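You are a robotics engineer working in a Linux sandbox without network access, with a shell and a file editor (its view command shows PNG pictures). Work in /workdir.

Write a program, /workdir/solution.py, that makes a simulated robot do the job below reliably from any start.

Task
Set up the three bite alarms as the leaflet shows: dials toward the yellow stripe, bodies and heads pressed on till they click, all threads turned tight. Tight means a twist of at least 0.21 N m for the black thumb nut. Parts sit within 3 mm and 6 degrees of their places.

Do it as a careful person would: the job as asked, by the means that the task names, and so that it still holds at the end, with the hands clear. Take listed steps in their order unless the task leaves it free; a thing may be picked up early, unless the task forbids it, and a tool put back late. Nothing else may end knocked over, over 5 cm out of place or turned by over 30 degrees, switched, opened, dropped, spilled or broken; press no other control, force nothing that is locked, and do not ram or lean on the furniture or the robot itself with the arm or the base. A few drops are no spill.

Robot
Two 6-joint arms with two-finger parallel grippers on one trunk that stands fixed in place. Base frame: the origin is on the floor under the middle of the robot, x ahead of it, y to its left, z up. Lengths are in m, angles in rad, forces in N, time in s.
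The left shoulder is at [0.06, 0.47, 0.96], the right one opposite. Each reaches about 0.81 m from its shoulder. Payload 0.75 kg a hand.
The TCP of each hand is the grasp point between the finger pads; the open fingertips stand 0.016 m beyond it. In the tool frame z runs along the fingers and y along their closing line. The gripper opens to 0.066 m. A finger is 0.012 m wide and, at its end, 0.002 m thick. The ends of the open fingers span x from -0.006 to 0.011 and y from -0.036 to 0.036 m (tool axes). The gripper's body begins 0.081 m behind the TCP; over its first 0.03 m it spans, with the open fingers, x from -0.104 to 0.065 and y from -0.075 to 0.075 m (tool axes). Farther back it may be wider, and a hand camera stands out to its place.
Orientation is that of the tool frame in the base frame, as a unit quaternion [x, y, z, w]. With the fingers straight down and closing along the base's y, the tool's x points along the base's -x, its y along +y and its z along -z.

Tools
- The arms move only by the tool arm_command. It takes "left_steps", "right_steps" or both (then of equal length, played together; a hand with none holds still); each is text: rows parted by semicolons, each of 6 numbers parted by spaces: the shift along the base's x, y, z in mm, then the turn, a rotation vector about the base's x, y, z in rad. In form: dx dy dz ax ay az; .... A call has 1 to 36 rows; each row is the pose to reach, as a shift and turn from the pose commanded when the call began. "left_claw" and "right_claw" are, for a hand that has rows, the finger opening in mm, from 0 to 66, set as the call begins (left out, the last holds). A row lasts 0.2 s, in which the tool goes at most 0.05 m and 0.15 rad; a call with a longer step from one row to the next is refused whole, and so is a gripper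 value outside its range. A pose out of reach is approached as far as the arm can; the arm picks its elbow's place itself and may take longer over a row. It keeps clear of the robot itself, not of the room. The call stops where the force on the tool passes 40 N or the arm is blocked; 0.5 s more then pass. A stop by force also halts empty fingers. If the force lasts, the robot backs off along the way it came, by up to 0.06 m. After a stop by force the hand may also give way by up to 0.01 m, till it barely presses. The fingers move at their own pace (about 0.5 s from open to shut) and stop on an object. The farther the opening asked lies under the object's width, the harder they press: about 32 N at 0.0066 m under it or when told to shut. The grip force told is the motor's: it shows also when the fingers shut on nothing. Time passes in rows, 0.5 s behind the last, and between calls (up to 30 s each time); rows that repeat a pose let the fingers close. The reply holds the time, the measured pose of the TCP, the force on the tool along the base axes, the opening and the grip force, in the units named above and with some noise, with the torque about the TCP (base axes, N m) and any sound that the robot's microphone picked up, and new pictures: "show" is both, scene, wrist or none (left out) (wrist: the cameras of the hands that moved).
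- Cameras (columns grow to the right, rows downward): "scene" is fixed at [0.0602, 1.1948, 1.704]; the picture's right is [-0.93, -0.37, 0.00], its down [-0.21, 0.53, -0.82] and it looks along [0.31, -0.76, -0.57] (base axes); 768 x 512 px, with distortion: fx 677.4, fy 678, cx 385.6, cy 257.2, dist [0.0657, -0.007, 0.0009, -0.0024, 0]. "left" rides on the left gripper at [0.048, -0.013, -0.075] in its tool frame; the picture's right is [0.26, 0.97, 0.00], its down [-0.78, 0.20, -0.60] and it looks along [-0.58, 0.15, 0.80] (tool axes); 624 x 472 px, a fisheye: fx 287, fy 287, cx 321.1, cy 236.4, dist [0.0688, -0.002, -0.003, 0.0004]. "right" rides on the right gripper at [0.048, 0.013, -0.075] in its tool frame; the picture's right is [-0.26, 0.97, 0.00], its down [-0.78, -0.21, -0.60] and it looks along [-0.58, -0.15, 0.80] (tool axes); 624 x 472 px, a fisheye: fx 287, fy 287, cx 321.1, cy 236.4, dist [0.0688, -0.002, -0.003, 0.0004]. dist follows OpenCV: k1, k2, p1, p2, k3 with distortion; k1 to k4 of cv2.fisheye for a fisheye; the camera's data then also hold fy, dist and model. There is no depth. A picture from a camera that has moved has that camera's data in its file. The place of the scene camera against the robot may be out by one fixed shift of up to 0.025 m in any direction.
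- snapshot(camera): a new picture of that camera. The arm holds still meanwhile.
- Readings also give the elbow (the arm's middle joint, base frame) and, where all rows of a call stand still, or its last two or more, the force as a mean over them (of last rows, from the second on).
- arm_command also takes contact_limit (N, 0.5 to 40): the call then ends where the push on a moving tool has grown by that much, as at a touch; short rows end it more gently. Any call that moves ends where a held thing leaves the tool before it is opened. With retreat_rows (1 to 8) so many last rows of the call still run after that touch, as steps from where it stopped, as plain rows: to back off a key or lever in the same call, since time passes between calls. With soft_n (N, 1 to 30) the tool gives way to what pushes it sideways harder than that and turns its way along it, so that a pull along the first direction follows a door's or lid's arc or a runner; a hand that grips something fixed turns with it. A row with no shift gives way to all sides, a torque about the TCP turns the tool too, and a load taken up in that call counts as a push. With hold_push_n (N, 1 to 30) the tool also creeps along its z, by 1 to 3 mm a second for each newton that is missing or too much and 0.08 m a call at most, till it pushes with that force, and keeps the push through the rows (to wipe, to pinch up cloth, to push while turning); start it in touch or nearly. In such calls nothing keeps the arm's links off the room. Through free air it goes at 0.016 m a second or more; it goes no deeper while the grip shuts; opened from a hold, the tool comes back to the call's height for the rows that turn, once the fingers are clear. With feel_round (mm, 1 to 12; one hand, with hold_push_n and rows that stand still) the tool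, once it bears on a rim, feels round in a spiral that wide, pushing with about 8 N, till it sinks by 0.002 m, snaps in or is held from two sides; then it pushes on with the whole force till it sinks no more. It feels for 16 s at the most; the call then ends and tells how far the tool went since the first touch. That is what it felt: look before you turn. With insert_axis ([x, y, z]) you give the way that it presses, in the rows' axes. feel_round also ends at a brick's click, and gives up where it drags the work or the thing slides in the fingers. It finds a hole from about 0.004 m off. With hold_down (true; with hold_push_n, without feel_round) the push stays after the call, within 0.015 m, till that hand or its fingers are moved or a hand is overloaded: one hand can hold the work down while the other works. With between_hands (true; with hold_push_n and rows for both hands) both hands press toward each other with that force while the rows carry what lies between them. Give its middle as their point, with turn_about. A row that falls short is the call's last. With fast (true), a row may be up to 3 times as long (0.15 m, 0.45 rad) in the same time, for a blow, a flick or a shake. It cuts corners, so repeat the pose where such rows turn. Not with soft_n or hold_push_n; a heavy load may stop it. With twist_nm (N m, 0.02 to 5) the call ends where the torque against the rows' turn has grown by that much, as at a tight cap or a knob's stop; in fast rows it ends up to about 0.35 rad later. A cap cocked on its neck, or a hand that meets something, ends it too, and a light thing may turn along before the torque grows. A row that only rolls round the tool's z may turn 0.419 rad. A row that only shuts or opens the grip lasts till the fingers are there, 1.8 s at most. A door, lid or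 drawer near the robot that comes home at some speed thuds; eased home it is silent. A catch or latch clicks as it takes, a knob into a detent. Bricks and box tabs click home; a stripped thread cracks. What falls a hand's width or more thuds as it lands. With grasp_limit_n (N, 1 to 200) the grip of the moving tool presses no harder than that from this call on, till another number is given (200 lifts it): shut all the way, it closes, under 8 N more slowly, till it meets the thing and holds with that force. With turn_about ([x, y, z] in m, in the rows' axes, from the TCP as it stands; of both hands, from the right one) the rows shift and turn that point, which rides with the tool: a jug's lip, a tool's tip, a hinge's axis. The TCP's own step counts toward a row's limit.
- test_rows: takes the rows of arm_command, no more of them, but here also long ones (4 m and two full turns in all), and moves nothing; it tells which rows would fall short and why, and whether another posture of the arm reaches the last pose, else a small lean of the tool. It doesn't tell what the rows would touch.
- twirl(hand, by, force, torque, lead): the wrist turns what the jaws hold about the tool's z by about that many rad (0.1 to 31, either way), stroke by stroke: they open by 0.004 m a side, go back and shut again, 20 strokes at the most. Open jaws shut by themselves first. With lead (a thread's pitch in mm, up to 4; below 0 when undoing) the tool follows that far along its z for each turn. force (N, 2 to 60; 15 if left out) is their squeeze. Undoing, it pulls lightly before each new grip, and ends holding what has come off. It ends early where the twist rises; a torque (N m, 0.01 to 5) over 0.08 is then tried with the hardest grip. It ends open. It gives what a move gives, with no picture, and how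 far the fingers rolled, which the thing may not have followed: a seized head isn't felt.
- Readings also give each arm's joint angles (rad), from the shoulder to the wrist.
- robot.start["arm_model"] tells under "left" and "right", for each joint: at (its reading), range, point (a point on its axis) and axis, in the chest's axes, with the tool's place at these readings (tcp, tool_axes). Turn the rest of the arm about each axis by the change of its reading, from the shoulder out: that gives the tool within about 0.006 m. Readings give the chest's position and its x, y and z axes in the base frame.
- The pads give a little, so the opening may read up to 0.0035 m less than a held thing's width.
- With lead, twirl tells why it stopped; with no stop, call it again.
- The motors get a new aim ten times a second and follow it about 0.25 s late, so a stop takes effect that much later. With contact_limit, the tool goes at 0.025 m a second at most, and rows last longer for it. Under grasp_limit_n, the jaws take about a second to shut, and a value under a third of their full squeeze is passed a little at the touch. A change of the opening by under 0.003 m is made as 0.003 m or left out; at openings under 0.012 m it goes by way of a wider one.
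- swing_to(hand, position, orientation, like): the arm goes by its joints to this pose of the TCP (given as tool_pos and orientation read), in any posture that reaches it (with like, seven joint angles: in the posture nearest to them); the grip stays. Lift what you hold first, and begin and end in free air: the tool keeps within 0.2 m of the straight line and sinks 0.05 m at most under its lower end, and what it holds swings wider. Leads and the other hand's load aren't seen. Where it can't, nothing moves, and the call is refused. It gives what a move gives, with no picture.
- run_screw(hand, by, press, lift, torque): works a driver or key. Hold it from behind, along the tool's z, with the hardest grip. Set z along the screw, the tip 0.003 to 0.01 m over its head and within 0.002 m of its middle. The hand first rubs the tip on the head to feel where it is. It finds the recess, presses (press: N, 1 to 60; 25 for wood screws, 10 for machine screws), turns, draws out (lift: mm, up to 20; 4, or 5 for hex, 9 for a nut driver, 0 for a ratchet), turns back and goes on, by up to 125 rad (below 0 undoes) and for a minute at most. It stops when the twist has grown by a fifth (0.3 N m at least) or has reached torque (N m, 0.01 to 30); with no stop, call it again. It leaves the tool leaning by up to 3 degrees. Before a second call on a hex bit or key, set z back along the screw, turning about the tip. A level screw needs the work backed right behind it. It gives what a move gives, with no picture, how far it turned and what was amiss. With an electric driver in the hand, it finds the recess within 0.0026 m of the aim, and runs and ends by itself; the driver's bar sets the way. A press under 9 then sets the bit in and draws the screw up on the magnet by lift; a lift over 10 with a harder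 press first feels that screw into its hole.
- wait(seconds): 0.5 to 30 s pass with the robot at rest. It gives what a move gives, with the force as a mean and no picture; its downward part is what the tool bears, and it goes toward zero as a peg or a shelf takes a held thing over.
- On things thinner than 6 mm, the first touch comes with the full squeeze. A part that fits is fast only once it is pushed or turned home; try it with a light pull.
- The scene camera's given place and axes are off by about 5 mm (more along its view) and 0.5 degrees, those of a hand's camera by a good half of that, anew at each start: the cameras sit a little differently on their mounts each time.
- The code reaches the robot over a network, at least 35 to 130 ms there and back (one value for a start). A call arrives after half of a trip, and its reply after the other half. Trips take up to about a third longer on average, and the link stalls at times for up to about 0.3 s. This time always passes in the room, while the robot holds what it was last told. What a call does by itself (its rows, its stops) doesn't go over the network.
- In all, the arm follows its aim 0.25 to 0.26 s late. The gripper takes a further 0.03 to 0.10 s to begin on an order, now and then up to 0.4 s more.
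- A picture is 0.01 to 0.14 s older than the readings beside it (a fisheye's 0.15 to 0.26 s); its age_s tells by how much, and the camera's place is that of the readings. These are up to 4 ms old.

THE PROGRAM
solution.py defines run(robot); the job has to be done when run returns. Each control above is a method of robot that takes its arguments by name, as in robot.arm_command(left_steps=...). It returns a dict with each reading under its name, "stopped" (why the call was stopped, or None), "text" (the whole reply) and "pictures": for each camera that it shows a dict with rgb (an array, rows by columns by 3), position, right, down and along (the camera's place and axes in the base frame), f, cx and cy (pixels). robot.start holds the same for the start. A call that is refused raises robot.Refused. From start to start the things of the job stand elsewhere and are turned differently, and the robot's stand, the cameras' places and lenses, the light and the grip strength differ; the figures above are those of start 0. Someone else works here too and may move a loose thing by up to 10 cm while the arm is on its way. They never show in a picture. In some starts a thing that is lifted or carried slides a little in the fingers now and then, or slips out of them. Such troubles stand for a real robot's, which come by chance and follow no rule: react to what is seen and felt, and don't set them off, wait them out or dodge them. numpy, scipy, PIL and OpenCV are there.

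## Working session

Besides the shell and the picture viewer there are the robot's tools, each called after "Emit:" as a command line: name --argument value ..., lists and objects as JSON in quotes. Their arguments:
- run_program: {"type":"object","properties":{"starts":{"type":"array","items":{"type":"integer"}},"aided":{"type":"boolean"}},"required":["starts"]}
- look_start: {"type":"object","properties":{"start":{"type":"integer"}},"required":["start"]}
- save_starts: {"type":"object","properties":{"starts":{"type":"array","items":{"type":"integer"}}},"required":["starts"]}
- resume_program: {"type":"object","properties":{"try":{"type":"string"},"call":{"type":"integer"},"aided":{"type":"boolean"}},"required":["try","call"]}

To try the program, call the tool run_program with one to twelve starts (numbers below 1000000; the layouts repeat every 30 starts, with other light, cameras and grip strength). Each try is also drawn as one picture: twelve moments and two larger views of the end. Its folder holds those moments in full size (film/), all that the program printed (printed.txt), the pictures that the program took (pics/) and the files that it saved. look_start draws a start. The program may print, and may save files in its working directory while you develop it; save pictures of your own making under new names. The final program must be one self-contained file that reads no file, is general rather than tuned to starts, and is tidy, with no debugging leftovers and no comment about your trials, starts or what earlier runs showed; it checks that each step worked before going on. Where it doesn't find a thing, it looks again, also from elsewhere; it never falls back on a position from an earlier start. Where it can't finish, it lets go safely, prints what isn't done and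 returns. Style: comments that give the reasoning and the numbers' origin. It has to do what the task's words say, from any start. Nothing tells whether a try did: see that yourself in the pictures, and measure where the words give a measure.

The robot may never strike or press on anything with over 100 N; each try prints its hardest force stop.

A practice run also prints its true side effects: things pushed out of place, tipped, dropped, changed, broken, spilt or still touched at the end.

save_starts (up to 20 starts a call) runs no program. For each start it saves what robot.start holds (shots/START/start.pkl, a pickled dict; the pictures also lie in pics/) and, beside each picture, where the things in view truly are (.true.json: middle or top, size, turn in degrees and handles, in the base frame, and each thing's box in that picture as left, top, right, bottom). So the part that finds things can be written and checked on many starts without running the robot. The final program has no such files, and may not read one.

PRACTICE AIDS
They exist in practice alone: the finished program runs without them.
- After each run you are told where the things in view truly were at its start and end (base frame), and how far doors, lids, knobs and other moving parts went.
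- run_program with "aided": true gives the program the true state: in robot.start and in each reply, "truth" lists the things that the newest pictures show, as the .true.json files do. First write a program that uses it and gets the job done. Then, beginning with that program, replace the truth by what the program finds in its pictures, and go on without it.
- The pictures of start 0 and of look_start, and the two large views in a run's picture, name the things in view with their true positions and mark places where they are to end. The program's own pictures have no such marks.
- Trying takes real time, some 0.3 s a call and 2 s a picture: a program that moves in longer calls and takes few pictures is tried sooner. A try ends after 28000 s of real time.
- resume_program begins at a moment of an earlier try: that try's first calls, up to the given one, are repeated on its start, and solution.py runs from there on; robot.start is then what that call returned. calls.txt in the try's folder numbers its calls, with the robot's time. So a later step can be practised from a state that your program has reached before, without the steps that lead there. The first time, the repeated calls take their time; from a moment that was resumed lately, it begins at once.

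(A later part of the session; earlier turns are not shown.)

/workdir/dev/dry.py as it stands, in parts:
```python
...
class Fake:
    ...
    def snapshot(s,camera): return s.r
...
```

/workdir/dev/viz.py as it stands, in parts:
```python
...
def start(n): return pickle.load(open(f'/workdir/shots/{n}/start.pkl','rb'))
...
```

View /tmp/b.png

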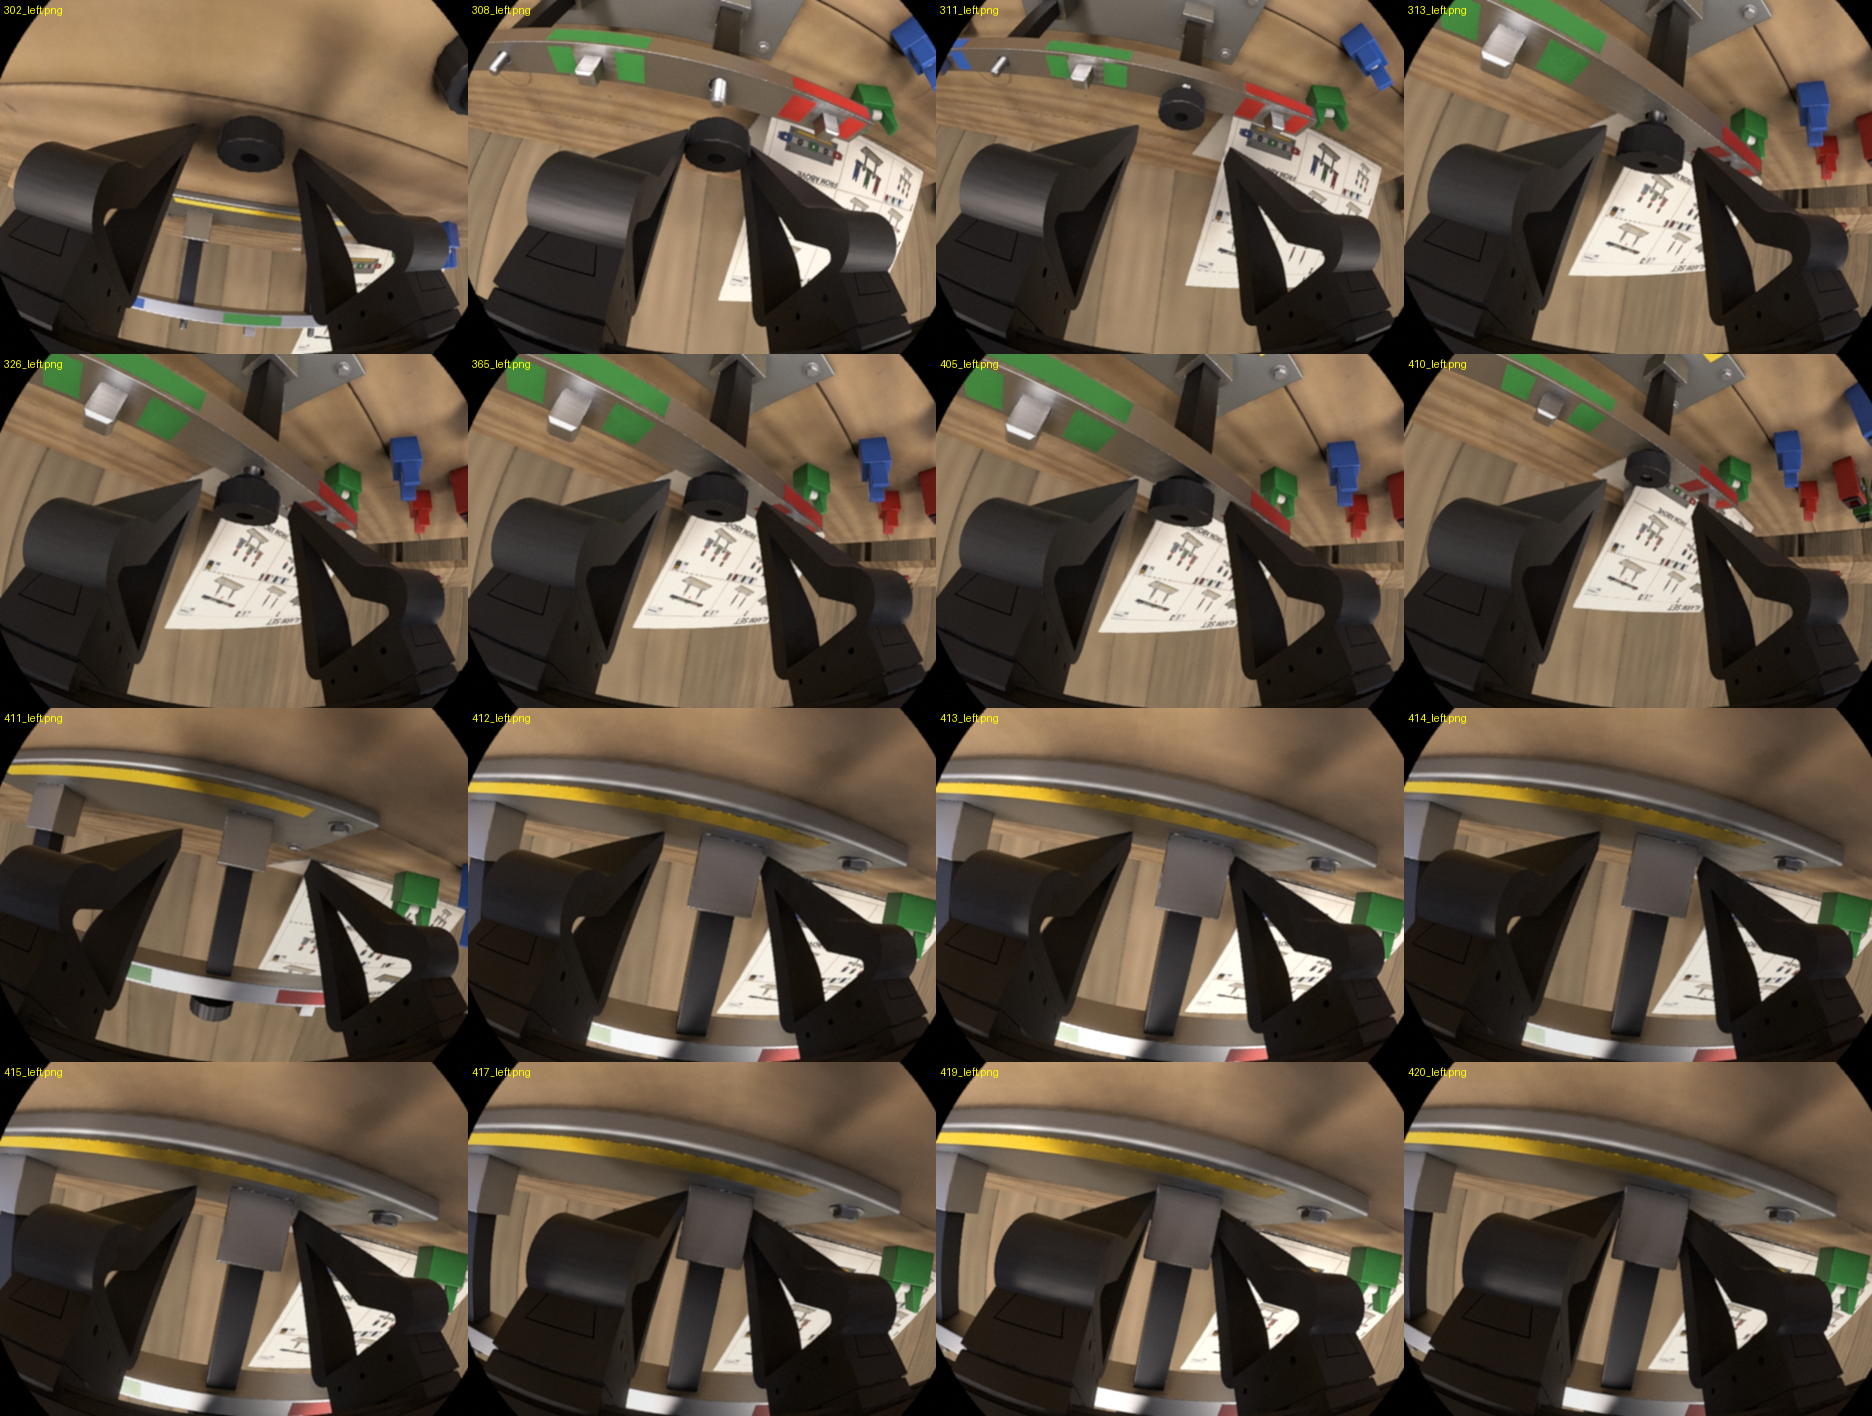

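View /tmp/a.png

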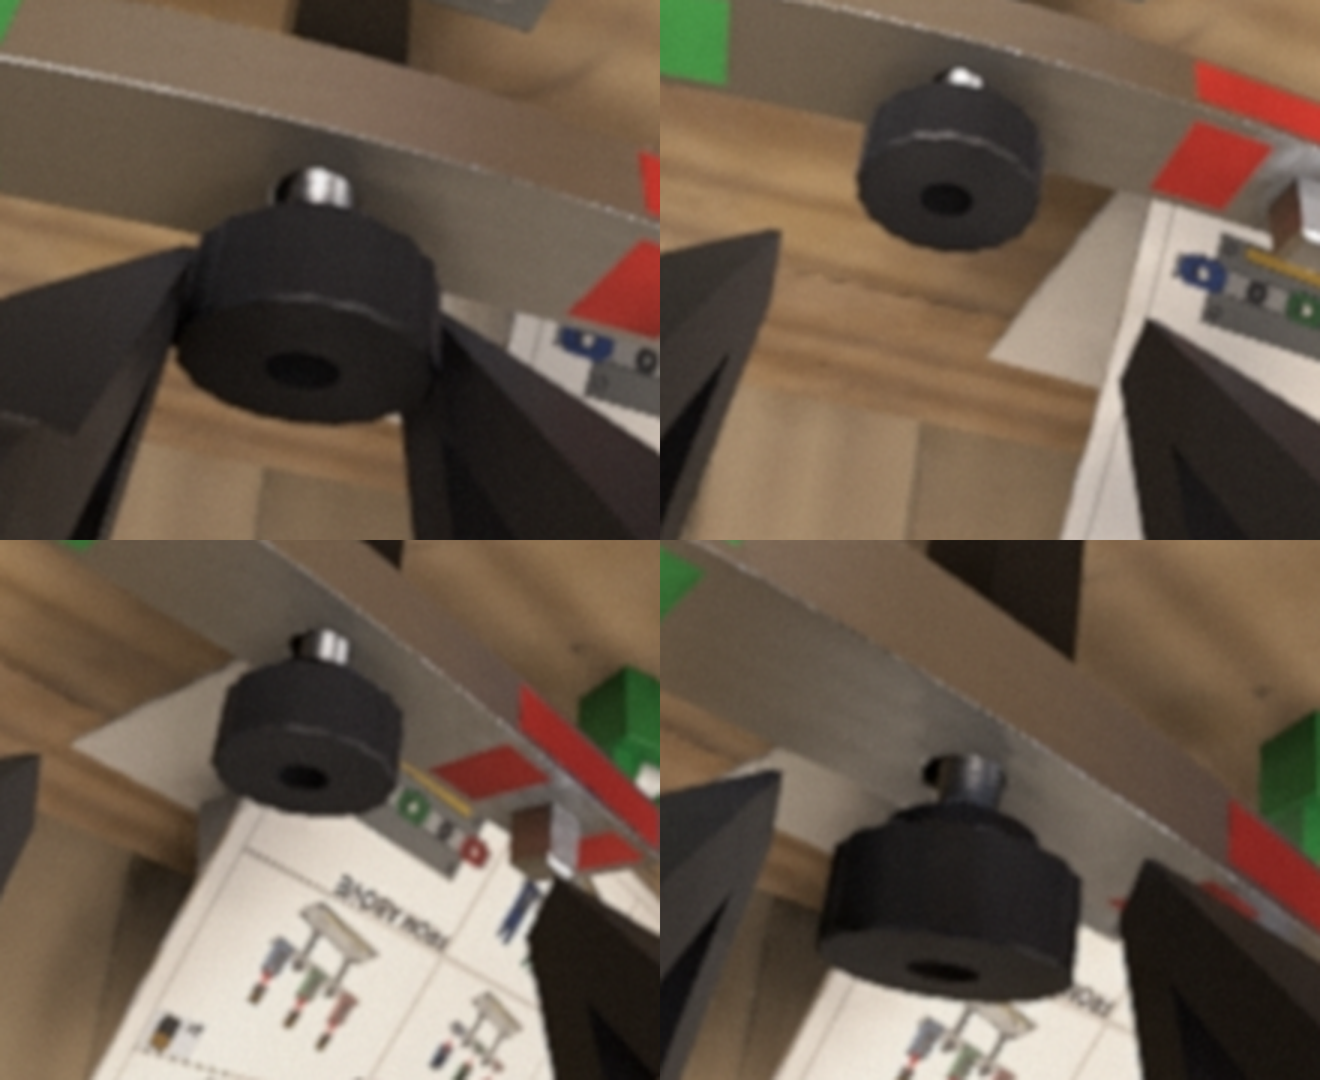

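```bash
cd /workdir; cp solution.py /tmp/solution_040.py; cat > solution.py <<'E'
def run(robot):
    print(robot.start['text'][:900])
    r = robot.snapshot(camera='left')
    for t in r.get('truth', []):
        if 'nut' in str(t.get('name')):
            print(t)
E
cat src/f_arm.py
```

```text
# ---------------------------------------------------------------------------
# One arm: where it truly is, and how to get its soft joints to a pose
# ---------------------------------------------------------------------------

class Trouble(Exception):
    """A step did not work out; the job looks again and goes on from what it sees."""


class Defeat(Exception):
    """Trying again would not help."""


OPEN = 0.066

# Joint stiffness in N m/rad, from the force readings while pressing on the table.
STIFFNESS = np.array([90, 265, 400, 70, 120, 20.])


class Arm:
    """Joint angles q leave out the fixed third reading and turn the same way in both arms.

    `errors` is what the readings miss, learned from the pictures: the joints' offsets (6), the
    sag of shoulder, elbow and wrist (3), shifts of the shoulder (3) and of the fingers (3), and
    a rest (6) that only holds near the posture of the last picture.
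    """

    DOUBT = np.r_[0.015, 0.015, 0.015, 0.03, 0.03, 0.07, 0.015, 0.015, 0.015,
                  np.array([4, 4, 12, 3, 3, 3, 1.2, 1.2, 1.2]) * MM, np.full(3, 0.4 * DEG)]

    def __init__(self, robot, name):
        self.robot, self.name = robot, name
        self.side = 1 if name == 'left' else -1
        self.signs = np.array([-self.side, 1, 1, -self.side, 1, -self.side])
        model = robot.start['arm_model'][name]
        self.shoulder = np.add(robot.start['chest position'], model['point'][1]) - TABLE * EZ
        self.limits = np.delete(model['range'], 2, 0) + (0.01, -0.01)
        self.errors = np.zeros(len(self.DOUBT))
        self.trim = np.zeros(6)   # what this arm's joints trail by beyond `lead`
        self.aim = None           # commanded joints
        self.stopped = self.picture = None   # of the last move
        self.clicks = 0           # heard during this arm's moves
        self.load = None          # the thing in the fingers
        self.grip = None          # its pose in the tool frame
        self.grip_cov = None
        self.goal = None          # the place that it is being mounted in
        self.read(robot.start)
        self.anchor = self.q

    def read(self, reply):
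        self.reply = reply
        self.q = np.delete(reply[self.name + '_joint angles'], 2) * self.signs
        self.gap = reply[self.name + '_finger_gap']
        self.twist = reply[self.name + '_moment'][2]
        for line in reply.get('text', '').splitlines():
            self.clicks += line.startswith('heard') and ('snap' in line or 'click' in line)

    # -- where the tool truly is

    def nearness(self, q):
        """How much of the rest still holds: it fades over about half a radian of joint travel."""
        return math.exp(-np.linalg.norm((q - self.anchor) * (1, 1, 1, 0.5, 0.5, 0.3)) / 0.5)

    @staticmethod
    def bent(q, errors):
        fore = math.sin(q[1] + q[2])
        hand = math.sin(q[1] + q[2] + q[4])
        levers = math.sin(q[1] + CRANK) + fore - 1.5, fore - 0.9, hand - 0.5
        return q + errors[:6] + np.insert(errors[6:9] * levers, (0, 2, 3), 0)

    def tool_at(self, q, errors=None):
        errors = self.errors if errors is None else errors
        tool = linkage(self.bent(q, errors))[0] @ Pose(errors[12:15])
        return tool + (self.shoulder + errors[9:12]) + self.nearness(q) * errors[15:]

    @property
    def tool(self):
        return self.tool_at(self.q)

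    @property
    def eye(self):
        return self.tool @ self.mount

    def joints(self, tool):
        """The readings at which the tool is truly at this pose; None if that is out of reach."""
        errors, rest, q = self.errors, np.zeros(6), None
        for _ in range(2):
            true = joints_for((tool + -rest) @ Pose(-errors[12:15]) + -(self.shoulder + errors[9:12]))
            if true is None:
                return None
            q = 2 * true - self.bent(true - errors[:6], errors) - errors[:6]
            rest = self.nearness(q) * errors[15:]
        return q if (self.limits[:, 0] < q).all() and (q < self.limits[:, 1]).all() else None

    def correct(self, step):
        self.errors = self.errors + step

    def sway(self, point):
        """How the errors shift and turn a point that rides with the tool (6 rows)."""
        tool = self.tool
        held = Pose(tool.inv @ point)
        return np.array([((self.tool_at(self.q, self.errors + 1e-5 * e) @ held) - (tool @ held)) / 1e-5
                         for e in np.eye(len(self.errors))]).T

    # -- moving

    def lead(self, q, ways):
        """How far the aim must be from q for the joints to rest there, coming these ways (-1 to 1).

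        Friction and weight in mrad, fitted to moves in free air; the shoulder's grow with reach.
        """
        tool, axes, points = linkage(q)
        sink = -np.cross(axes, tool.p - 0.1 * tool.R[:, 2] - points)[:, 2]
        friction = np.array([2.6, 2.5 + 39 * sink[1], 8.6, 2.6, 3.8, 3.7])
        weight = np.array([0, -1, 20, 0, -3.5, 0]) - np.array([0, 50, 80, 125, 0, 0]) * sink
        return (friction * ways + weight) * 1e-3 + self.trim

    def swing(self, q):
        """Go to q by the robot's own way.  Only this tells the commanded pose for certain."""
        tool = linkage(q)[0]
        self.read(self.robot.swing_to(
            hand=self.name, position=(tool.p + self.shoulder + TABLE * EZ).tolist(),
            orientation=Rotation.from_matrix(tool.R).as_quat().tolist(),
            like=np.insert(q * self.signs, 2, 0).tolist()))
        self.aim = q

    def send(self, aims, claw=None, show=False, wait=0, rest=2, **options):
        """Stand for `wait` rows, command these joint aims in turn, and stand for `rest` rows."""
        rows, last = [self.aim] * wait, self.aim
        for aim in np.clip(aims, *self.limits.T):
            # Rows stay under the robot's limits of 0.05 m and 0.15 rad; speed also shows as force.
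            speeds = [np.linalg.norm((jacobian(q) @ (aim - last)).reshape(2, 3), axis=1) / (0.036, 0.13)
                      for q in np.linspace(last, aim, 5)]
            count = int(max(np.max(speeds), np.abs(aim - last).max() / 0.3)) + 1
            rows += list(np.linspace(last, aim, count + 1)[1:])
            last = aim
        rows += [last] * rest
        if claw is not None:
            options[self.name + '_claw'] = float(np.clip(claw, 0, OPEN) / MM)
        self.stopped = None
        while rows and not self.stopped:
            batch, rows = rows[:36], rows[36:]
            origin = linkage(self.aim)[0]
            steps = [(linkage(row)[0] - origin) / (MM, MM, MM, 1, 1, 1) for row in batch]
            options[self.name + '_steps'] = ';'.join(' '.join('%.6f' % x for x in step) for step in steps)
            feeling = 'feel_round' in options
            options['show'] = 'wrist' if show and not rows and not feeling else 'none'
            reply = self.robot.arm_command(**options)
            self.read(reply)
            self.aim, self.stopped, pictures = batch[-1], reply['stopped'], reply['pictures']
            if self.stopped or feeling or 'out of reach' in reply['text']:
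                # The robot has changed the commanded pose, and rows count from there.
                self.aim, self.stopped = self.q, None if feeling else self.stopped or 'out of reach'
                self.swing(self.neutral)
                if show:
                    pictures = self.robot.snapshot(camera=self.name)['pictures']
            self.picture = pictures.get(self.name)

    @property
    def neutral(self):
        """The aim that leaves each joint where it is, in the middle of its friction."""
        return self.q + self.lead(self.q, 0)

    def pressing(self, q, force, ways=0):
        """The aim at which the joints, standing at q, press straight down with this force."""
        levers = -jacobian(q)[2]
        # The joints that bear the push have their friction against it.
        ways = np.where(np.abs(levers) > 0.05, np.sign(levers), ways)
        return q + self.lead(q, ways) + force * levers / STIFFNESS

    def follow(self, path, push=None, slow=1, **options):
        """Lead the joints along a list of angles, `slow` rows or more to each, and end with a push."""
        aims, last, ways = [], self.q, np.zeros(6)
        for q in path:
            # A joint with less than 3 mrad to go is left where it is in its friction.
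            now = np.where(np.abs(q - last) > 0.003, np.sign(q - last), ways)
            if (now != ways)[1:3].any():
                # Take up the big joints' friction first, or the small ones would run ahead.
                aims.append(last + self.lead(last, now))
            aims += [between + self.lead(between, now) for between in np.linspace(last, q, slow + 1)[1:]]
            before, last, ways = last, q, now
        if push is not None:
            aims.append(self.pressing(last, push, ways))
        self.send(aims, **options)
        if push is None and not self.stopped:
            # Every call ends about 5 mrad off at random, so the trim is learned slowly.
            short = np.clip(last - self.q, -0.012, 0.012) * (np.abs(last - before) > 0.003)
            self.trim = np.clip(self.trim + 0.15 * short, -0.015, 0.015)

    def reach(self, tool):
        q = self.joints(tool)
        if q is None:
            raise Trouble('a pose is out of the %s arm\'s reach' % self.name)
        return q

    def go(self, goal, **options):
        """Take the tool straight to a pose, by way of a point every 15 mm."""
        start = self.tool
        way = goal - start
        count = int(max(np.linalg.norm(way[:3]) / 0.015, np.linalg.norm(way[3:]) / 0.1)) + 1
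        path = [self.joints(start + way * i / count) for i in range(1, count)] + [self.reach(goal)]
        self.follow([q for q in path if q is not None], **options)

    def set_claw(self, gap, rows=3, **options):
        self.send([self.neutral], claw=gap, rest=rows, **options)
```

Emit:
resume_program --try "040_start153" --call 97 --aided true

```text
start 153: the program ran to its end; ended at 355 s after 1 calls; force stops 0; side effects: bz nut0 is still touched; picture: runs/041_start153/film.png
truly, at the start (base frame, m): square post middle [0.61, -0.218, 0.81], turned -90.0 degrees; square post middle [0.61, -0.282, 0.81], turned -90.0 degrees; buzz bar middle [0.439, 0.049, 0.754], turned -114.0 degrees; alarm battery middle [0.427, -0.232, 0.764], turned -93.0 degrees; alarm battery middle [0.655, -0.337, 0.764], turned -67.0 degrees; alarm battery middle [0.54, -0.382, 0.764], turned -64.0 degrees; black thumb nut middle [0.564, -0.126, 0.748], turned -110.0 degrees; black thumb nut middle [0.566, -0.295, 0.748], turned -72.0 degrees; red alarm body middle [0.464, 0.394, 0.773], turned -72.0 degrees; red alarm head middle [0.538, 0.444, 0.77], turned -106.0 degrees; green alarm body middle [0.442, 0.469, 0.773], turned -75.0 degrees; green alarm head middle [0.63, 0.32, 0.77], turned -67.0 degrees; blue alarm body middle [0.596, 0.219, 0.773], turned -83.0 degrees; blue alarm head middle [0.54, 0.302, 0.77], turned -104.0 degrees
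truly, at the end (base frame, m): square post middle [0.589, -0.02, 0.812], turned -180.0 degrees; square post middle [0.589, 0.121, 0.812], turned 0.0 degrees; buzz bar middle [0.589, 0.05, 0.862], turned -89.0 degrees; alarm battery middle [0.427, -0.232, 0.764], turned -93.0 degrees; alarm battery middle [0.655, -0.337, 0.764], turned -67.0 degrees; alarm battery middle [0.54, -0.382, 0.764], turned -64.0 degrees; black thumb nut middle [0.591, 0.12, 0.884], turned 120.0 degrees; black thumb nut middle [0.566, -0.295, 0.748], turned -72.0 degrees; red alarm body middle [0.464, 0.394, 0.773], turned -72.0 degrees; red alarm head middle [0.538, 0.444, 0.77], turned -106.0 degrees; green alarm body middle [0.442, 0.469, 0.773], turned -75.0 degrees; green alarm head middle [0.63, 0.32, 0.77], turned -67.0 degrees; blue alarm body middle [0.43, 0.257, 0.773], turned -65.0 degrees; blue alarm head middle [0.54, 0.302, 0.77], turned -104.0 degrees; leaflet middle [0.803, 0.414, 0.873], turned -94.0 degrees
clock: 354.7
left_tool_pos: [0.5924, 0.1178, 0.8886]
left_orientation: [0.723, 0.603, -0.244, 0.234]
left_ft_force: [-6.6, 2.0, 4.4]
left_mean force: [-7.75, 2.41, 4.14]
left_moment: [0.02, -0.13, 0.13]
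left_finger_gap: 0.0282
left_grasp_force: 30.0
left_joint angles: [0.391, 1.068, 0.0, 0.532, 0.674, 1.37, -1.442]
left_elbow: [0.3299, 0.3589, 1.052]
right_tool_pos: [0.2975, -0.5175, 1.0227]
right_orientation: [0.002, 0.996, 0.002, 0.088]
right_ft_force: [0.7, 0.2, -0.4]
right_mean force: [1.53, -0.1, -0.36]
right_moment: [0.01, -0.06, -0.01]
right_finger_gap: 0.066
right_grasp_force: 0.0
right_joint angles: [-0.232, -0.496, 0.0, 2.175, 0.044, 1.292, -0.239]
right_elbow: [-0.0281, -0.449, 1.252]
left joints allow a turn about the tool's z of: [1.571, -4.363]
chest position: [-0.0002, 0.0, 0.96]
chest axes: [[1.0, 0.0, 0.0001], [0.0, 1.0, 0.0], [-0.0001, 0.0, 1.0]]
{'name': 'black thumb nut', 'centre': [0.591, 0.12, 0.884], 'size': [0.03, 0.03, 0.017], 'yaw': 120.0, 'tilt': 1, 'foot_top_z': [0.876, 0.893]}
{'name': 'black thumb nut', 'centre': [0.566, -0.295, 0.748], 'size': [0.03, 0.03, 0.017], 'yaw': -72.0, 'tilt': 0, 'foot_top_z': [0.74, 0.757]}
```

```bash
cd /workdir; cmp /tmp/solution_040.py runs/040_start150/solution.py && cmp dev/prog.py /tmp/solution_040.py && echo "saved copies agree"; cat > solution.py <<'E'
def run(robot):
    s = robot.start
    print([(k, s[k]) for k in ('clock', 'left_tool_pos', 'left_finger_gap', 'left_ft_force', 'left_moment', 'stopped')])
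    r = robot.snapshot(camera='left')
    for t in r.get('truth', []):
        if 'nut' in str(t.get('name')):
            print(t)
E
```

```text
saved copies agree
```

Emit:
resume_program --try "040_start153" --call 95 --aided true

```text
start 153: the program ran to its end; ended at 346 s after 1 calls; force stops 0; side effects: none; picture: runs/042_start153/film.png
truly, at the start (base frame, m): square post middle [0.61, -0.218, 0.81], turned -90.0 degrees; square post middle [0.61, -0.282, 0.81], turned -90.0 degrees; buzz bar middle [0.439, 0.049, 0.754], turned -114.0 degrees; alarm battery middle [0.427, -0.232, 0.764], turned -93.0 degrees; alarm battery middle [0.655, -0.337, 0.764], turned -67.0 degrees; alarm battery middle [0.54, -0.382, 0.764], turned -64.0 degrees; black thumb nut middle [0.564, -0.126, 0.748], turned -110.0 degrees; black thumb nut middle [0.566, -0.295, 0.748], turned -72.0 degrees; red alarm body middle [0.464, 0.394, 0.773], turned -72.0 degrees; red alarm head middle [0.538, 0.444, 0.77], turned -106.0 degrees; green alarm body middle [0.442, 0.469, 0.773], turned -75.0 degrees; green alarm head middle [0.63, 0.32, 0.77], turned -67.0 degrees; blue alarm body middle [0.596, 0.219, 0.773], turned -83.0 degrees; blue alarm head middle [0.54, 0.302, 0.77], turned -104.0 degrees
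truly, at the end (base frame, m): square post middle [0.59, 0.12, 0.812], turned 0.0 degrees; buzz bar middle [0.591, 0.049, 0.862], turned -90.0 degrees; alarm battery middle [0.427, -0.232, 0.764], turned -93.0 degrees; alarm battery middle [0.54, -0.382, 0.764], turned -64.0 degrees; black thumb nut middle [0.59, 0.12, 0.878], turned -109.0 degrees; black thumb nut middle [0.566, -0.295, 0.748], turned -72.0 degrees; red alarm body middle [0.464, 0.394, 0.773], turned -72.0 degrees; red alarm head middle [0.538, 0.444, 0.77], turned -106.0 degrees; green alarm body middle [0.442, 0.469, 0.773], turned -75.0 degrees; green alarm head middle [0.63, 0.32, 0.77], turned -67.0 degrees; blue alarm body middle [0.43, 0.257, 0.773], turned -65.0 degrees; blue alarm head middle [0.54, 0.302, 0.77], turned -104.0 degrees; leaflet middle [0.803, 0.414, 0.873], turned -94.0 degrees
[('clock', 345.6), ('left_tool_pos', [0.5848, 0.1092, 0.8875]), ('left_finger_gap', 0.046), ('left_ft_force', [-9.8, 9.6, 0.9]), ('left_moment', [0.08, 0.11, 0.17]), ('stopped', None)]
{'name': 'black thumb nut', 'centre': [0.59, 0.12, 0.878], 'size': [0.03, 0.03, 0.017], 'yaw': -109.0, 'tilt': 0, 'foot_top_z': [0.869, 0.886]}
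{'name': 'black thumb nut', 'centre': [0.566, -0.295, 0.748], 'size': [0.03, 0.03, 0.017], 'yaw': -72.0, 'tilt': 0, 'foot_top_z': [0.74, 0.757]}
```

Emit:
resume_program --try "040_start153" --call 99 --aided true

```text
start 153: the program ran to its end; ended at 363 s after 1 calls; force stops 0; side effects: none; picture: runs/043_start153/film.png
truly, at the start (base frame, m): square post middle [0.61, -0.218, 0.81], turned -90.0 degrees; square post middle [0.61, -0.282, 0.81], turned -90.0 degrees; buzz bar middle [0.439, 0.049, 0.754], turned -114.0 degrees; alarm battery middle [0.427, -0.232, 0.764], turned -93.0 degrees; alarm battery middle [0.655, -0.337, 0.764], turned -67.0 degrees; alarm battery middle [0.54, -0.382, 0.764], turned -64.0 degrees; black thumb nut middle [0.564, -0.126, 0.748], turned -110.0 degrees; black thumb nut middle [0.566, -0.295, 0.748], turned -72.0 degrees; red alarm body middle [0.464, 0.394, 0.773], turned -72.0 degrees; red alarm head middle [0.538, 0.444, 0.77], turned -106.0 degrees; green alarm body middle [0.442, 0.469, 0.773], turned -75.0 degrees; green alarm head middle [0.63, 0.32, 0.77], turned -67.0 degrees; blue alarm body middle [0.596, 0.219, 0.773], turned -83.0 degrees; blue alarm head middle [0.54, 0.302, 0.77], turned -104.0 degrees
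truly, at the end (base frame, m): square post middle [0.59, -0.02, 0.812], turned -180.0 degrees; square post middle [0.59, 0.12, 0.812], turned 0.0 degrees; buzz bar middle [0.591, 0.049, 0.862], turned -90.0 degrees; alarm battery middle [0.427, -0.232, 0.764], turned -93.0 degrees; alarm battery middle [0.54, -0.382, 0.764], turned -64.0 degrees; black thumb nut middle [0.596, 0.114, 0.877], turned 125.0 degrees; black thumb nut middle [0.566, -0.295, 0.748], turned -72.0 degrees; red alarm body middle [0.464, 0.394, 0.773], turned -72.0 degrees; red alarm head middle [0.538, 0.444, 0.77], turned -106.0 degrees; green alarm body middle [0.442, 0.469, 0.773], turned -75.0 degrees; green alarm head middle [0.63, 0.32, 0.77], turned -67.0 degrees; blue alarm body middle [0.43, 0.257, 0.773], turned -65.0 degrees; blue alarm head middle [0.54, 0.302, 0.77], turned -104.0 degrees; leaflet middle [0.803, 0.414, 0.873], turned -94.0 degrees
[('clock', 362.9), ('left_tool_pos', [0.5864, 0.1098, 0.8927]), ('left_finger_gap', 0.0462), ('left_ft_force', [-11.3, 12.4, -0.2]), ('left_moment', [-0.06, -0.15, -0.11]), ('stopped', None)]
{'name': 'black thumb nut', 'centre': [0.596, 0.114, 0.877], 'size': [0.03, 0.03, 0.017], 'yaw': 125.0, 'tilt': 60, 'foot_top_z': [0.859, 0.895]}
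{'name': 'black thumb nut', 'centre': [0.566, -0.295, 0.748], 'size': [0.03, 0.03, 0.017], 'yaw': -72.0, 'tilt': 0, 'foot_top_z': [0.74, 0.757]}
```

```bash
cd /workdir; cp /tmp/solution_040.py solution.py; cat src/g_room.py
```

```text
# ---------------------------------------------------------------------------
# The room: what is where, kept up to date from every picture
# ---------------------------------------------------------------------------

# A thing on the table is free along it; the table holds its height and lean.
def standing(shift_mm, turn_deg):
    return spread((shift_mm, shift_mm, 0.2), (0.2, 0.2, turn_deg))


# One that has fallen may also lean on the plate's edge or on a dial.
FALLEN = spread((0, 0, 3), (4, 4, 0))
# Between the pads a thing can slide and swing, but hardly move along their closing line.
BETWEEN_PADS = spread((1.5, 0.7, 1.5), (1, 2, 1))
PINCH = np.array([3, 0, 10]) * MM   # where the fingertips bear, in the tool frame
UPRIGHT = Pose()


class Thing:
    def __init__(self, name, shape, period=2 * np.pi, colour=None):
        self.name, self.shape, self.colour = name, shape, colour
        self.period = period   # the turn about its z after which it looks the same
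        self.pose = None       # None while not found
        self.rests = [UPRIGHT]   # how it may stand on the table
        self.lookalikes = [Pose()]   # shifts and turns after which many of its edges still fit
        self.length = None     # of the part that is the same end for end, if there is one
        self.sightings = 0
        self.grasps, self.lift = [], 0.03   # ways to take it, and how far it then goes straight up
        self.rescues = []      # ways to take it when it has fallen over
        self.skews = ()        # degrees by which the fingers may turn it as they shut
        self.misses = collections.Counter()   # failed tries by arm and heading
        self.risk = 3          # the planner's cost for putting it down on the way
        self.held = False
        self.place = None      # where it has been mounted
        self.state = None      # what the last picture told: 'seen', 'missed' or None (not in view)
        self.doubted = False   # whether a good view has missed it since it was last seen
        self.match = 0.0

    def correct(self, step):
        if self.pose:
            self.pose = self.pose + step

    def tumble(self):
        """From now on it may lie any way up."""
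        self.rests = self.shape.rests()

    @property
    def tumbled(self):
        return len(self.rests) > 1

    def play(self, shift_mm, turn_deg):
        return standing(shift_mm, turn_deg) + FALLEN * self.tumbled

    def settled(self, pose):
        """The nearest pose in which it rests on the table."""
        rest = max(self.rests, key=lambda rest: rest.R[2] @ pose.R[2])
        return upright(*pose.p[:2], 0, (pose @ rest.inv).yaw) @ rest


class Belief:
    """One covariance over the arms' errors and the things' poses (a Kalman filter).

    Because they share it, a picture ties the hand to the things in it to a fraction of a
    millimetre, though neither is known that well in the room.
    """

    def __init__(self, arms, things):
        sizes = [len(Arm.DOUBT)] * len(arms) + [6] * len(things)
        ends = np.cumsum(sizes)
        self.slots = {owner: slice(end - size, end)
                      for owner, size, end in zip(arms + things, sizes, ends)}
        self.cov = np.zeros((ends[-1], ends[-1]))
        for arm in arms:
            self.assume(arm, np.diag(Arm.DOUBT ** 2))

    def assume(self, owner, cov):
        slot = self.slots[owner]
        self.cov[slot, :] = self.cov[:, slot] = 0
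        self.cov[slot, slot] = cov

    def loosen(self, owner, cov):
        self.cov[self.slots[owner], self.slots[owner]] += cov

    def tie(self, thing, base, play):
        """From now on the thing goes with its base, but for some play."""
        lever = np.eye(6)
        lever[:3, 3:] = np.cross(np.eye(3), thing.pose.p - base.pose.p).T
        slot, rows = self.slots[thing], lever @ self.cov[self.slots[base]]
        self.cov[slot, :], self.cov[:, slot] = rows, rows.T
        self.cov[slot, slot] = rows[:, self.slots[base]] @ lever.T + play

    def moved(self, arm):
        """Fade the arm's rest error with its way since the last picture."""
        # Even a short way leaves a little doubt: the readings come in steps of 1.5 mrad.
        keep = min(arm.nearness(arm.q), 0.95)
        rest = slice(self.slots[arm].stop - 6, self.slots[arm].stop)
        self.cov[rest, :] *= keep
        self.cov[:, rest] *= keep
        self.cov[rest, rest] += (1 - keep ** 2) * np.diag(Arm.DOUBT[-6:] ** 2)
        arm.errors[-6:] *= keep
        arm.anchor = arm.q

    def view(self, arm, thing, pose):
        """How the state moves the thing against the arm's camera, and the doubt that follows."""
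        H = np.zeros((6, len(self.cov)))
        H[:, self.slots[arm]] = -arm.sway(pose.p)
        H[:, self.slots[thing]] = np.eye(6)
        # The shapes and the lens are good to about 0.3 mm and 0.3 degrees.
        return H, H @ self.cov @ H.T + spread(0.3, 0.3)

    def update(self, H, before, after, step):
        """Take over a fit that moved the thing by `step` and shrank its doubt."""
        gain = self.cov @ H.T @ np.linalg.inv(before)
        self.cov -= gain @ (before - after) @ gain.T
        self.cov = (self.cov + self.cov.T) / 2
        for owner, slot in self.slots.items():
            owner.correct(gain[slot] @ step)


class Sight:
    """One picture of an arm's camera, and the work of telling what it shows."""

    def __init__(self, room, arm, data):
        self.room, self.arm = room, arm
        self.picture, self.eye = Picture(data, arm.balance), arm.eye
        self.hand = [Item(fingers(round(arm.gap / MM)), arm.mount.inv, rides=True, measured=False)]

    def screens(self, but=None):
        """All that may hide something."""
        items = [Item(thing.shape, thing.pose, measured=False)
                 for thing in self.room.things + [self.room.block]
                 if thing.pose and thing is not but and not thing.held]
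        if self.arm.load not in (None, but):
            items.append(Item(self.arm.load.shape, self.arm.mount.inv @ self.arm.grip, None, True, False))
        return self.hand + items

    def reach(self, point, cov):
        """Three times the doubt about a point, in pixels."""
        distance = np.linalg.norm(point - self.eye.p)
        doubt = np.sqrt(np.linalg.eigvalsh(cov[:3, :3])[-1])
        return int(np.clip(3 * doubt / distance * self.picture.focal[0], 6, 24))

    def try_pose(self, thing, pose, cov, reach):
        item = Item(thing.shape, pose, cov.copy())
        fit(self.picture, [item] + self.screens(thing), self.eye, reach=reach)
        return item

    def near(self, thing):
        middle = self.eye.inv @ (thing.pose @ thing.shape.middle)
        # Beyond 0.45 m a millimetre is less than two thirds of a pixel.
        return middle[2] > -thing.shape.radius and np.linalg.norm(middle) < 0.45

    def doubt(self, thing):
        """How far a thing may be from where the camera expects it."""
        return np.sqrt(np.trace(self.room.belief.view(self.arm, thing, thing.pose)[1][:3, :3]))

    def orient(self, things):
        """Fit the camera to these things all at once, starting from all around, and take a clear gain.

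        One thing alone, long or half hidden, may also fit at a wrong place.
        """
        def fitted(eye, cov=spread(8, 2)):
            items = [Item(thing.shape, thing.pose, standing(1.5, 1.5)) for thing in things]
            eye, _ = fit(self.picture, items + [item for item in self.screens() if item.rides], eye, cov)
            return sum(item.support for item in items), sum(item.seen for item in items), eye

        # The wrist's joints may be 6 degrees off their readings; a fit finds its way from about 3.
        eyes = [self.eye @ Pose(R=turn(angles * DEG))
                for angles in cuboid(range(-8, 9, 4), range(-8, 9, 4), (-6, 0, 6))]
        for count in (8, 2, 1):
            best = sorted(map(fitted, eyes), key=lambda result: -result[0])[:count]
            eyes = [eye for _, _, eye in best]
        worth, seen, eye = best[0]
        if worth < max(fitted(self.eye, None)[0] + 20, 0.3 * seen):
            return
        belief, pose = self.room.belief, things[0].pose
        step = self.eye @ eye.inv @ pose - pose
        H, cov = belief.view(self.arm, things[0], pose)
        if step @ np.linalg.solve(cov, step) > 30:
            belief.loosen(self.arm, np.diag(Arm.DOUBT ** 2))
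            H, cov = belief.view(self.arm, things[0], pose)
        belief.update(H, cov, np.linalg.inv(np.linalg.inv(cov) + np.linalg.inv(spread(2, 1))), step)
        self.eye = self.arm.eye

    def check(self, thing, again=True):
        """Refine a known thing's pose, or note that it is not where it should be."""
        belief, thing.state = self.room.belief, None
        if not self.near(thing):
            return
        H, cov = belief.view(self.arm, thing, thing.pose)
        reach = self.reach(thing.pose.p, cov)
        item = first = self.try_pose(thing, thing.pose, cov, reach)
        if item.seen < 10:
            return
        if again and not thing.place and (thing.sightings < 3 or reach > 10 or item.match < 0.6):
            item = self.second_opinion(thing, item, cov)
        step = item.pose - thing.pose
        thing.match = item.match
        surprise = step @ np.linalg.solve(cov, step)
        if item.match > 0.55 and surprise > 30 and again:
            # Plainly there, but not quite where it was: it or the arm has given way.
            if item is not first:
                thing.pose, thing.sightings = thing.settled(item.pose), 0
            belief.loosen(thing, standing(1, 1) if thing.place else thing.play(4, 3))
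            belief.loosen(self.arm, np.diag(Arm.DOUBT ** 2 * (np.arange(21) > 14)) * 4)
            self.check(thing, False)
        elif item.match > 0.45 and surprise < 40:
            thing.state, thing.doubted = 'seen', False
            thing.sightings += item.seen > 20
            belief.update(H, cov, item.cov, step)
            self.eye = self.arm.eye
            if thing.colour and thing.period > np.pi and self.dials_behind(thing, thing.pose):
                thing.pose = thing.pose @ upright(0, 0, 0, np.pi)
        else:
            thing.state = 'missed'
            thing.doubted |= item.seen > 20 and item.match < 0.3

    def second_opinion(self, thing, item, cov):
        """A fit can lock on a pose that only looks alike; take another if it matches clearly better."""
        poses = [thing.pose @ other for other in thing.lookalikes]
        rivals = [self.try_pose(thing, pose, cov + standing(3, 5), 10) for pose in poses]
        best = max(rivals, key=lambda rival: rival.match * (rival.seen > 0.7 * item.seen), default=item)
        return self.try_pose(thing, best.pose, cov, 6) if best.match > item.match + 0.06 else item

    def dials_behind(self, body, pose):
        """A body's outline is the same from behind; only the dark panel tells its front."""
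        eye = self.eye
        for face in (-1, 1):
            points = pose @ (cuboid([16.5 * face], (-9, 0, 9), (15, 25, 35, 48)) * MM)
            clear = unit(eye.p - points) @ pose.R[:, 0] * face > 0.3
            pixels = self.picture.project(eye.inv @ points)
            clear &= self.picture.shows(pixels)
            for item in self.screens(body):
                into = (eye @ item.in_camera(eye)).inv
                clear &= ~item.shape.hides(into @ eye.p, into @ points)
            if clear.sum() >= 5:
                painted = likeness(self.picture.at(pixels[clear][None]))[..., PAINTS.index(body.colour)]
                return painted.mean() > 0.75 if face < 0 else painted.mean() < 0.25
        return False

    def check_load(self, floor):
        """Refine how the held thing sits in the fingers.  It may have slid down as far as `floor`."""
        arm, thing = self.arm, self.arm.load
        turned = np.kron(np.eye(2), arm.mount.R.T)

        def fitted(grip, cov):
            item = Item(thing.shape, arm.mount.inv @ grip, turned @ cov @ turned.T, True)
            fit(self.picture, [item] + self.screens(thing), self.eye, reach=12)
            return item

        item = first = fitted(arm.grip, arm.grip_cov)
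        fall = max(((arm.tool @ arm.grip) @ thing.shape.cloud)[:, 2].min() - floor, 0)
        usual = max(thing.match, 0.6)
        if fall > 0.008 or item.match < 0.8 * usual:
            like, hidden = likeness(self.picture.rgb), self.cover(self.hand)
            layers = [(np.where(hidden, 0, like[..., paints].max(-1) - 0.5), corners)
                      for paints, corners in thing.shape.blobs]
            area = self.mask(first.pose @ corners for _, corners in layers).sum() + 2000

            def worth(rival):
                """Upright edges fit anywhere along a slide: level ones and the paint covered count apart."""
                paint = sum(layer[self.mask([rival.pose @ corners])].sum() for layer, corners in layers)
                return ((rival.match + rival.rungs) / 2 + 3.5 * max(paint, 0) / area
                        - 0.008 * angle_of(rival.pose - first.pose) - 9 * (rival.seen < 10))

            down = unit(-arm.tool.R[2] * (1, 0, 1))
            slides = np.arange(-0.012, min(fall, 0.04) + 0.003, 0.004)
            best = max((fitted(arm.grip + down * slide, BETWEEN_PADS) for slide in slides), key=worth)
            if best.match < 0.85 * usual:
                swung = [Pose(PINCH, about_y(swing * DEG)) @ Pose(-PINCH) @ arm.mount @ best.pose
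                         for swing in (-24, -16, -8, 8, 16, 24)]
                best = max([best] + [fitted(grip, BETWEEN_PADS) for grip in swung], key=worth)
            item = best if worth(best) > worth(first) + 0.1 else first
        thing.match = item.match
        thing.state = 'seen' if item.seen > 10 and item.match > 0.3 else 'missed'
        if thing.state == 'seen':
            arm.grip, arm.grip_cov = arm.mount @ item.pose, turned.T @ item.cov @ turned

    # -- finding things anew

    def mask(self, solids):
        """The pixels that these convex solids take, given by their corners in the camera's frame."""
        mask = np.zeros(self.picture.rgb.shape[:2], np.uint8)
        for corners in solids:
            # Straight edges bend in a fisheye picture, so cut each solid into many points.
            mix = np.linspace(0, 1, 5)[:, None, None, None]
            points = (corners[:8, None] * mix + corners[None] * (1 - mix)).reshape(-1, 3)
            points = points[points[:, 2] > 0.005]
            if len(points):
                outline = cv2.convexHull((16 * self.picture.project(points)).round().astype(np.int32))
                cv2.fillConvexPoly(mask, outline, 1, shift=4)
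        return mask > 0

    def cover(self, items):
        """The pixels that these items take, and those next to them."""
        mask = self.mask(item.in_camera(self.eye) @ corners
                         for item in items for corners in item.shape.corners)
        return cv2.dilate(mask.astype(np.uint8), np.ones((3, 3))) > 0

    def on_level(self, pixel, height):
        eye = self.eye
        ray = eye.R @ self.picture.rays(np.array([pixel]))[0]
        return eye.p + ray * (height - eye.p[2]) / min(ray[2], -1e-3)

    def probes(self, shape, pose):
        """Pixels that should (weight above 0) and should not (below 0) have the shape's paints."""
        found = []
        for paints, corners in shape.blobs:
            corners = (self.eye.inv @ pose) @ corners
            pixels = self.picture.project(corners).astype(np.float32)
            hull = cv2.convexHull(pixels, returnPoints=False)[:, 0]
            hull = np.r_[hull, hull[0]]
            way = np.r_[0, np.cumsum(np.linalg.norm(np.diff(pixels[hull], axis=0), axis=1))]
            # Straight edges bend in a fisheye picture, so the probes are spread out in space.
            points = np.stack([np.interp(np.linspace(0, way[-1], 24, endpoint=False), way, c)
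                               for c in corners[hull].T], 1)
            rim, core = np.split(self.picture.project(np.r_[points, (points + points.mean(0)) / 2]), 2)
            out = unit(np.roll(rim, -1, 0) - np.roll(rim, 1, 0))[:, ::-1] * (1, -1)
            share = 1 / 24 / len(shape.blobs)
            found += [(paints, np.r_[rim - 2 * out, core], share / 2),
                      (paints[:1], rim + 2.5 * out, -share)]
        return found

    def guesses(self, thing, rest, layer, pixel, size):
        """Poses on the table that explain a blob, with their scores (1 at best)."""
        shape = thing.shape
        span = np.arange(-size, size + 1, 2)
        shifts = np.stack(np.meshgrid(span, span), -1).reshape(-1, 2)
        anchor = rest @ shape.blobs[0][1].mean(0)
        period = thing.period if abs(rest.R[2, 2]) > 0.5 else 2 * np.pi
        # Steps of yaw that move the shape's far end by 5 mm.
        for yaw in np.arange(0, period, 0.005 / np.linalg.norm((rest.R @ (shape.high - shape.middle))[:2])):
            def placed(where):
                return Pose(self.on_level(where, anchor[2]) - about_z(yaw) @ anchor, about_z(yaw)) @ rest

            votes = 0
            for paints, pixels, weight in self.probes(shape, placed(pixel)):
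                cells = np.clip(pixels.round().astype(int) + shifts[:, None], 0,
                                np.array(self.picture.rgb.shape[1::-1]) - 1)
                votes += weight * layer(paints)[cells[..., 1], cells[..., 0]].sum(1)
            yield votes.max(), placed(pixel + shifts[votes.argmax()])

    def blobs(self, thing, layer):
        """Middle and size (px) of the blobs on the table that might be a piece of this thing."""
        paints, corners = thing.shape.blobs[0]
        mask = cv2.morphologyEx((layer(paints[:1]) > 0.5).astype(np.uint8), cv2.MORPH_OPEN,
                                np.ones((3, 3)))
        _, _, stats, middles = cv2.connectedComponentsWithStats(mask)
        sides = np.sort(np.ptp(corners, axis=0))
        for (_, _, width, height, area), pixel in zip(stats[1:], middles[1:]):
            point = self.on_level(pixel, np.mean([(rest @ corners)[:, 2] for rest in thing.rests]))
            scale = self.picture.focal[0] / np.linalg.norm(point - self.eye.p)
            # Someone may have moved it by 10 cm, and a dropped thing may bounce a little farther.
            near = not thing.pose or np.linalg.norm((point - thing.pose.p)[:2]) < 0.13 + thing.shape.radius
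            if near and within_reach(point) and 0.15 < area / (sides[1] * sides[2] * scale ** 2) < 5:
                yield pixel, int(min(max(width, height, sides[2] * scale) / 2, 28))

    def search(self, wanted, witness=None):
        """Look for these things among the blobs that no other thing explains.

        With a second picture as a witness, a guess need not show as well, but must fit both.
        """
        if not wanted:
            return
        like = likeness(self.picture.rgb)
        like[~self.picture.shows(np.indices(like.shape[:2]).T[..., ::-1].swapaxes(0, 1))] = 0
        while wanted:
            taken = self.cover(self.hand + [Item(thing.shape, thing.pose) for thing in self.room.things
                                            if thing.state == 'seen' and thing.shape.radius < 0.1])
            layer = functools.lru_cache(None)(lambda paints: like[..., paints].max(-1) * ~taken)
            finds = []
            for thing in {thing.pose or thing.shape: thing for thing in wanted[::-1]}.values():
                for (pixel, size), rest in itertools.product(self.blobs(thing, layer), thing.rests):
                    ranked = sorted(self.guesses(thing, rest, layer, pixel, size), key=lambda g: -g[0])
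                    for score, pose in ranked[:4]:
                        score += 0.2 * bool(witness)
                        if score > 0.6:
                            finds.append((self.weigh(thing, pose, score, witness), thing, pose, tuple(pixel)))
            finds = sorted((find for find in finds if find[0] > 0), key=lambda find: -find[0])
            accepted, spent = [], []
            for _, thing, pose, blob in finds:
                twins = [other for other in wanted if other.shape is thing.shape]
                # One blob shows one thing; what else it holds is left for the next round.
                if twins and blob not in spent and not self.collides(thing, pose, wanted):
                    # Of equal things, take the one that was last seen nearest to here.
                    twin = min(twins, key=lambda twin: np.linalg.norm(twin.pose.p - pose.p)
                               if twin.pose else 0.04)
                    if self.accept(twin, pose):
                        accepted, spent = accepted + [twin], spent + [blob]
                        wanted = [other for other in wanted if other is not twin]
            if not accepted:
                return

    def collides(self, thing, pose, but):
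        """Whether the thing, at this pose, would have its middle in or right by another."""
        middle = pose @ thing.shape.middle[None]
        return any(other.shape.distance(other.pose.inv @ middle) < 0.005
                   for other in self.room.things + [self.room.block]
                   if other.pose and not other.held and other not in but)

    def weigh(self, thing, pose, score, witness):
        """Fit a guess's edges; its worth is 0 unless both edges and paints agree."""
        sway = self.arm.sway(pose.p)
        slot = self.room.belief.slots[self.arm]
        item = self.try_pose(thing, pose, sway @ self.room.belief.cov[slot, slot] @ sway.T
                             + thing.play(10, 10), 6)
        if item.match * score < thing.shape.merit or item.seen < 12:
            return 0
        items = [item, witness.try_pose(thing, item.pose, spread(2, 1.5), 8)] if witness else [item]
        return score * sum(item.support for item in items)

    def which_end(self, thing, witness):
        """Which way round a fallen post or nut lies; only its stud or its boss tells."""
        def worth(pose):
            first = self.try_pose(thing, pose, thing.play(5, 5), 8)
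            items = first, witness.try_pose(thing, first.pose, spread(2, 1.5), 8)
            # A wrong guess often fits as well, but some millimetres into the table or over it.
            return sum(item.support - ((item.pose - pose)[2] / 0.002) ** 2 for item in items)

        flipped = thing.pose @ Pose(thing.length * EZ, turn(np.pi * EX))
        return max(thing.settled(thing.pose), thing.settled(flipped), key=worth)

    def accept(self, thing, pose):
        if thing.shape.radius < 0.1 and pose.lean < 0.1:
            # Of two ways round that look alike, take the one that faces the robot.
            pose = upright(*pose.p, wrap(pose.yaw, np.pi))
        before, thing.pose, thing.sightings = thing.pose, pose, 0
        self.room.belief.assume(thing, thing.play(20, 10))
        self.check(thing)
        if thing.state != 'seen':
            thing.pose, thing.doubted = before, True
        return thing.state == 'seen'


def within_reach(point):
    """On the part of the table that an arm can work on."""
    return point[0] > 0.2 and math.hypot(point[0] - 0.06, abs(point[1]) - 0.47) < 0.78
```

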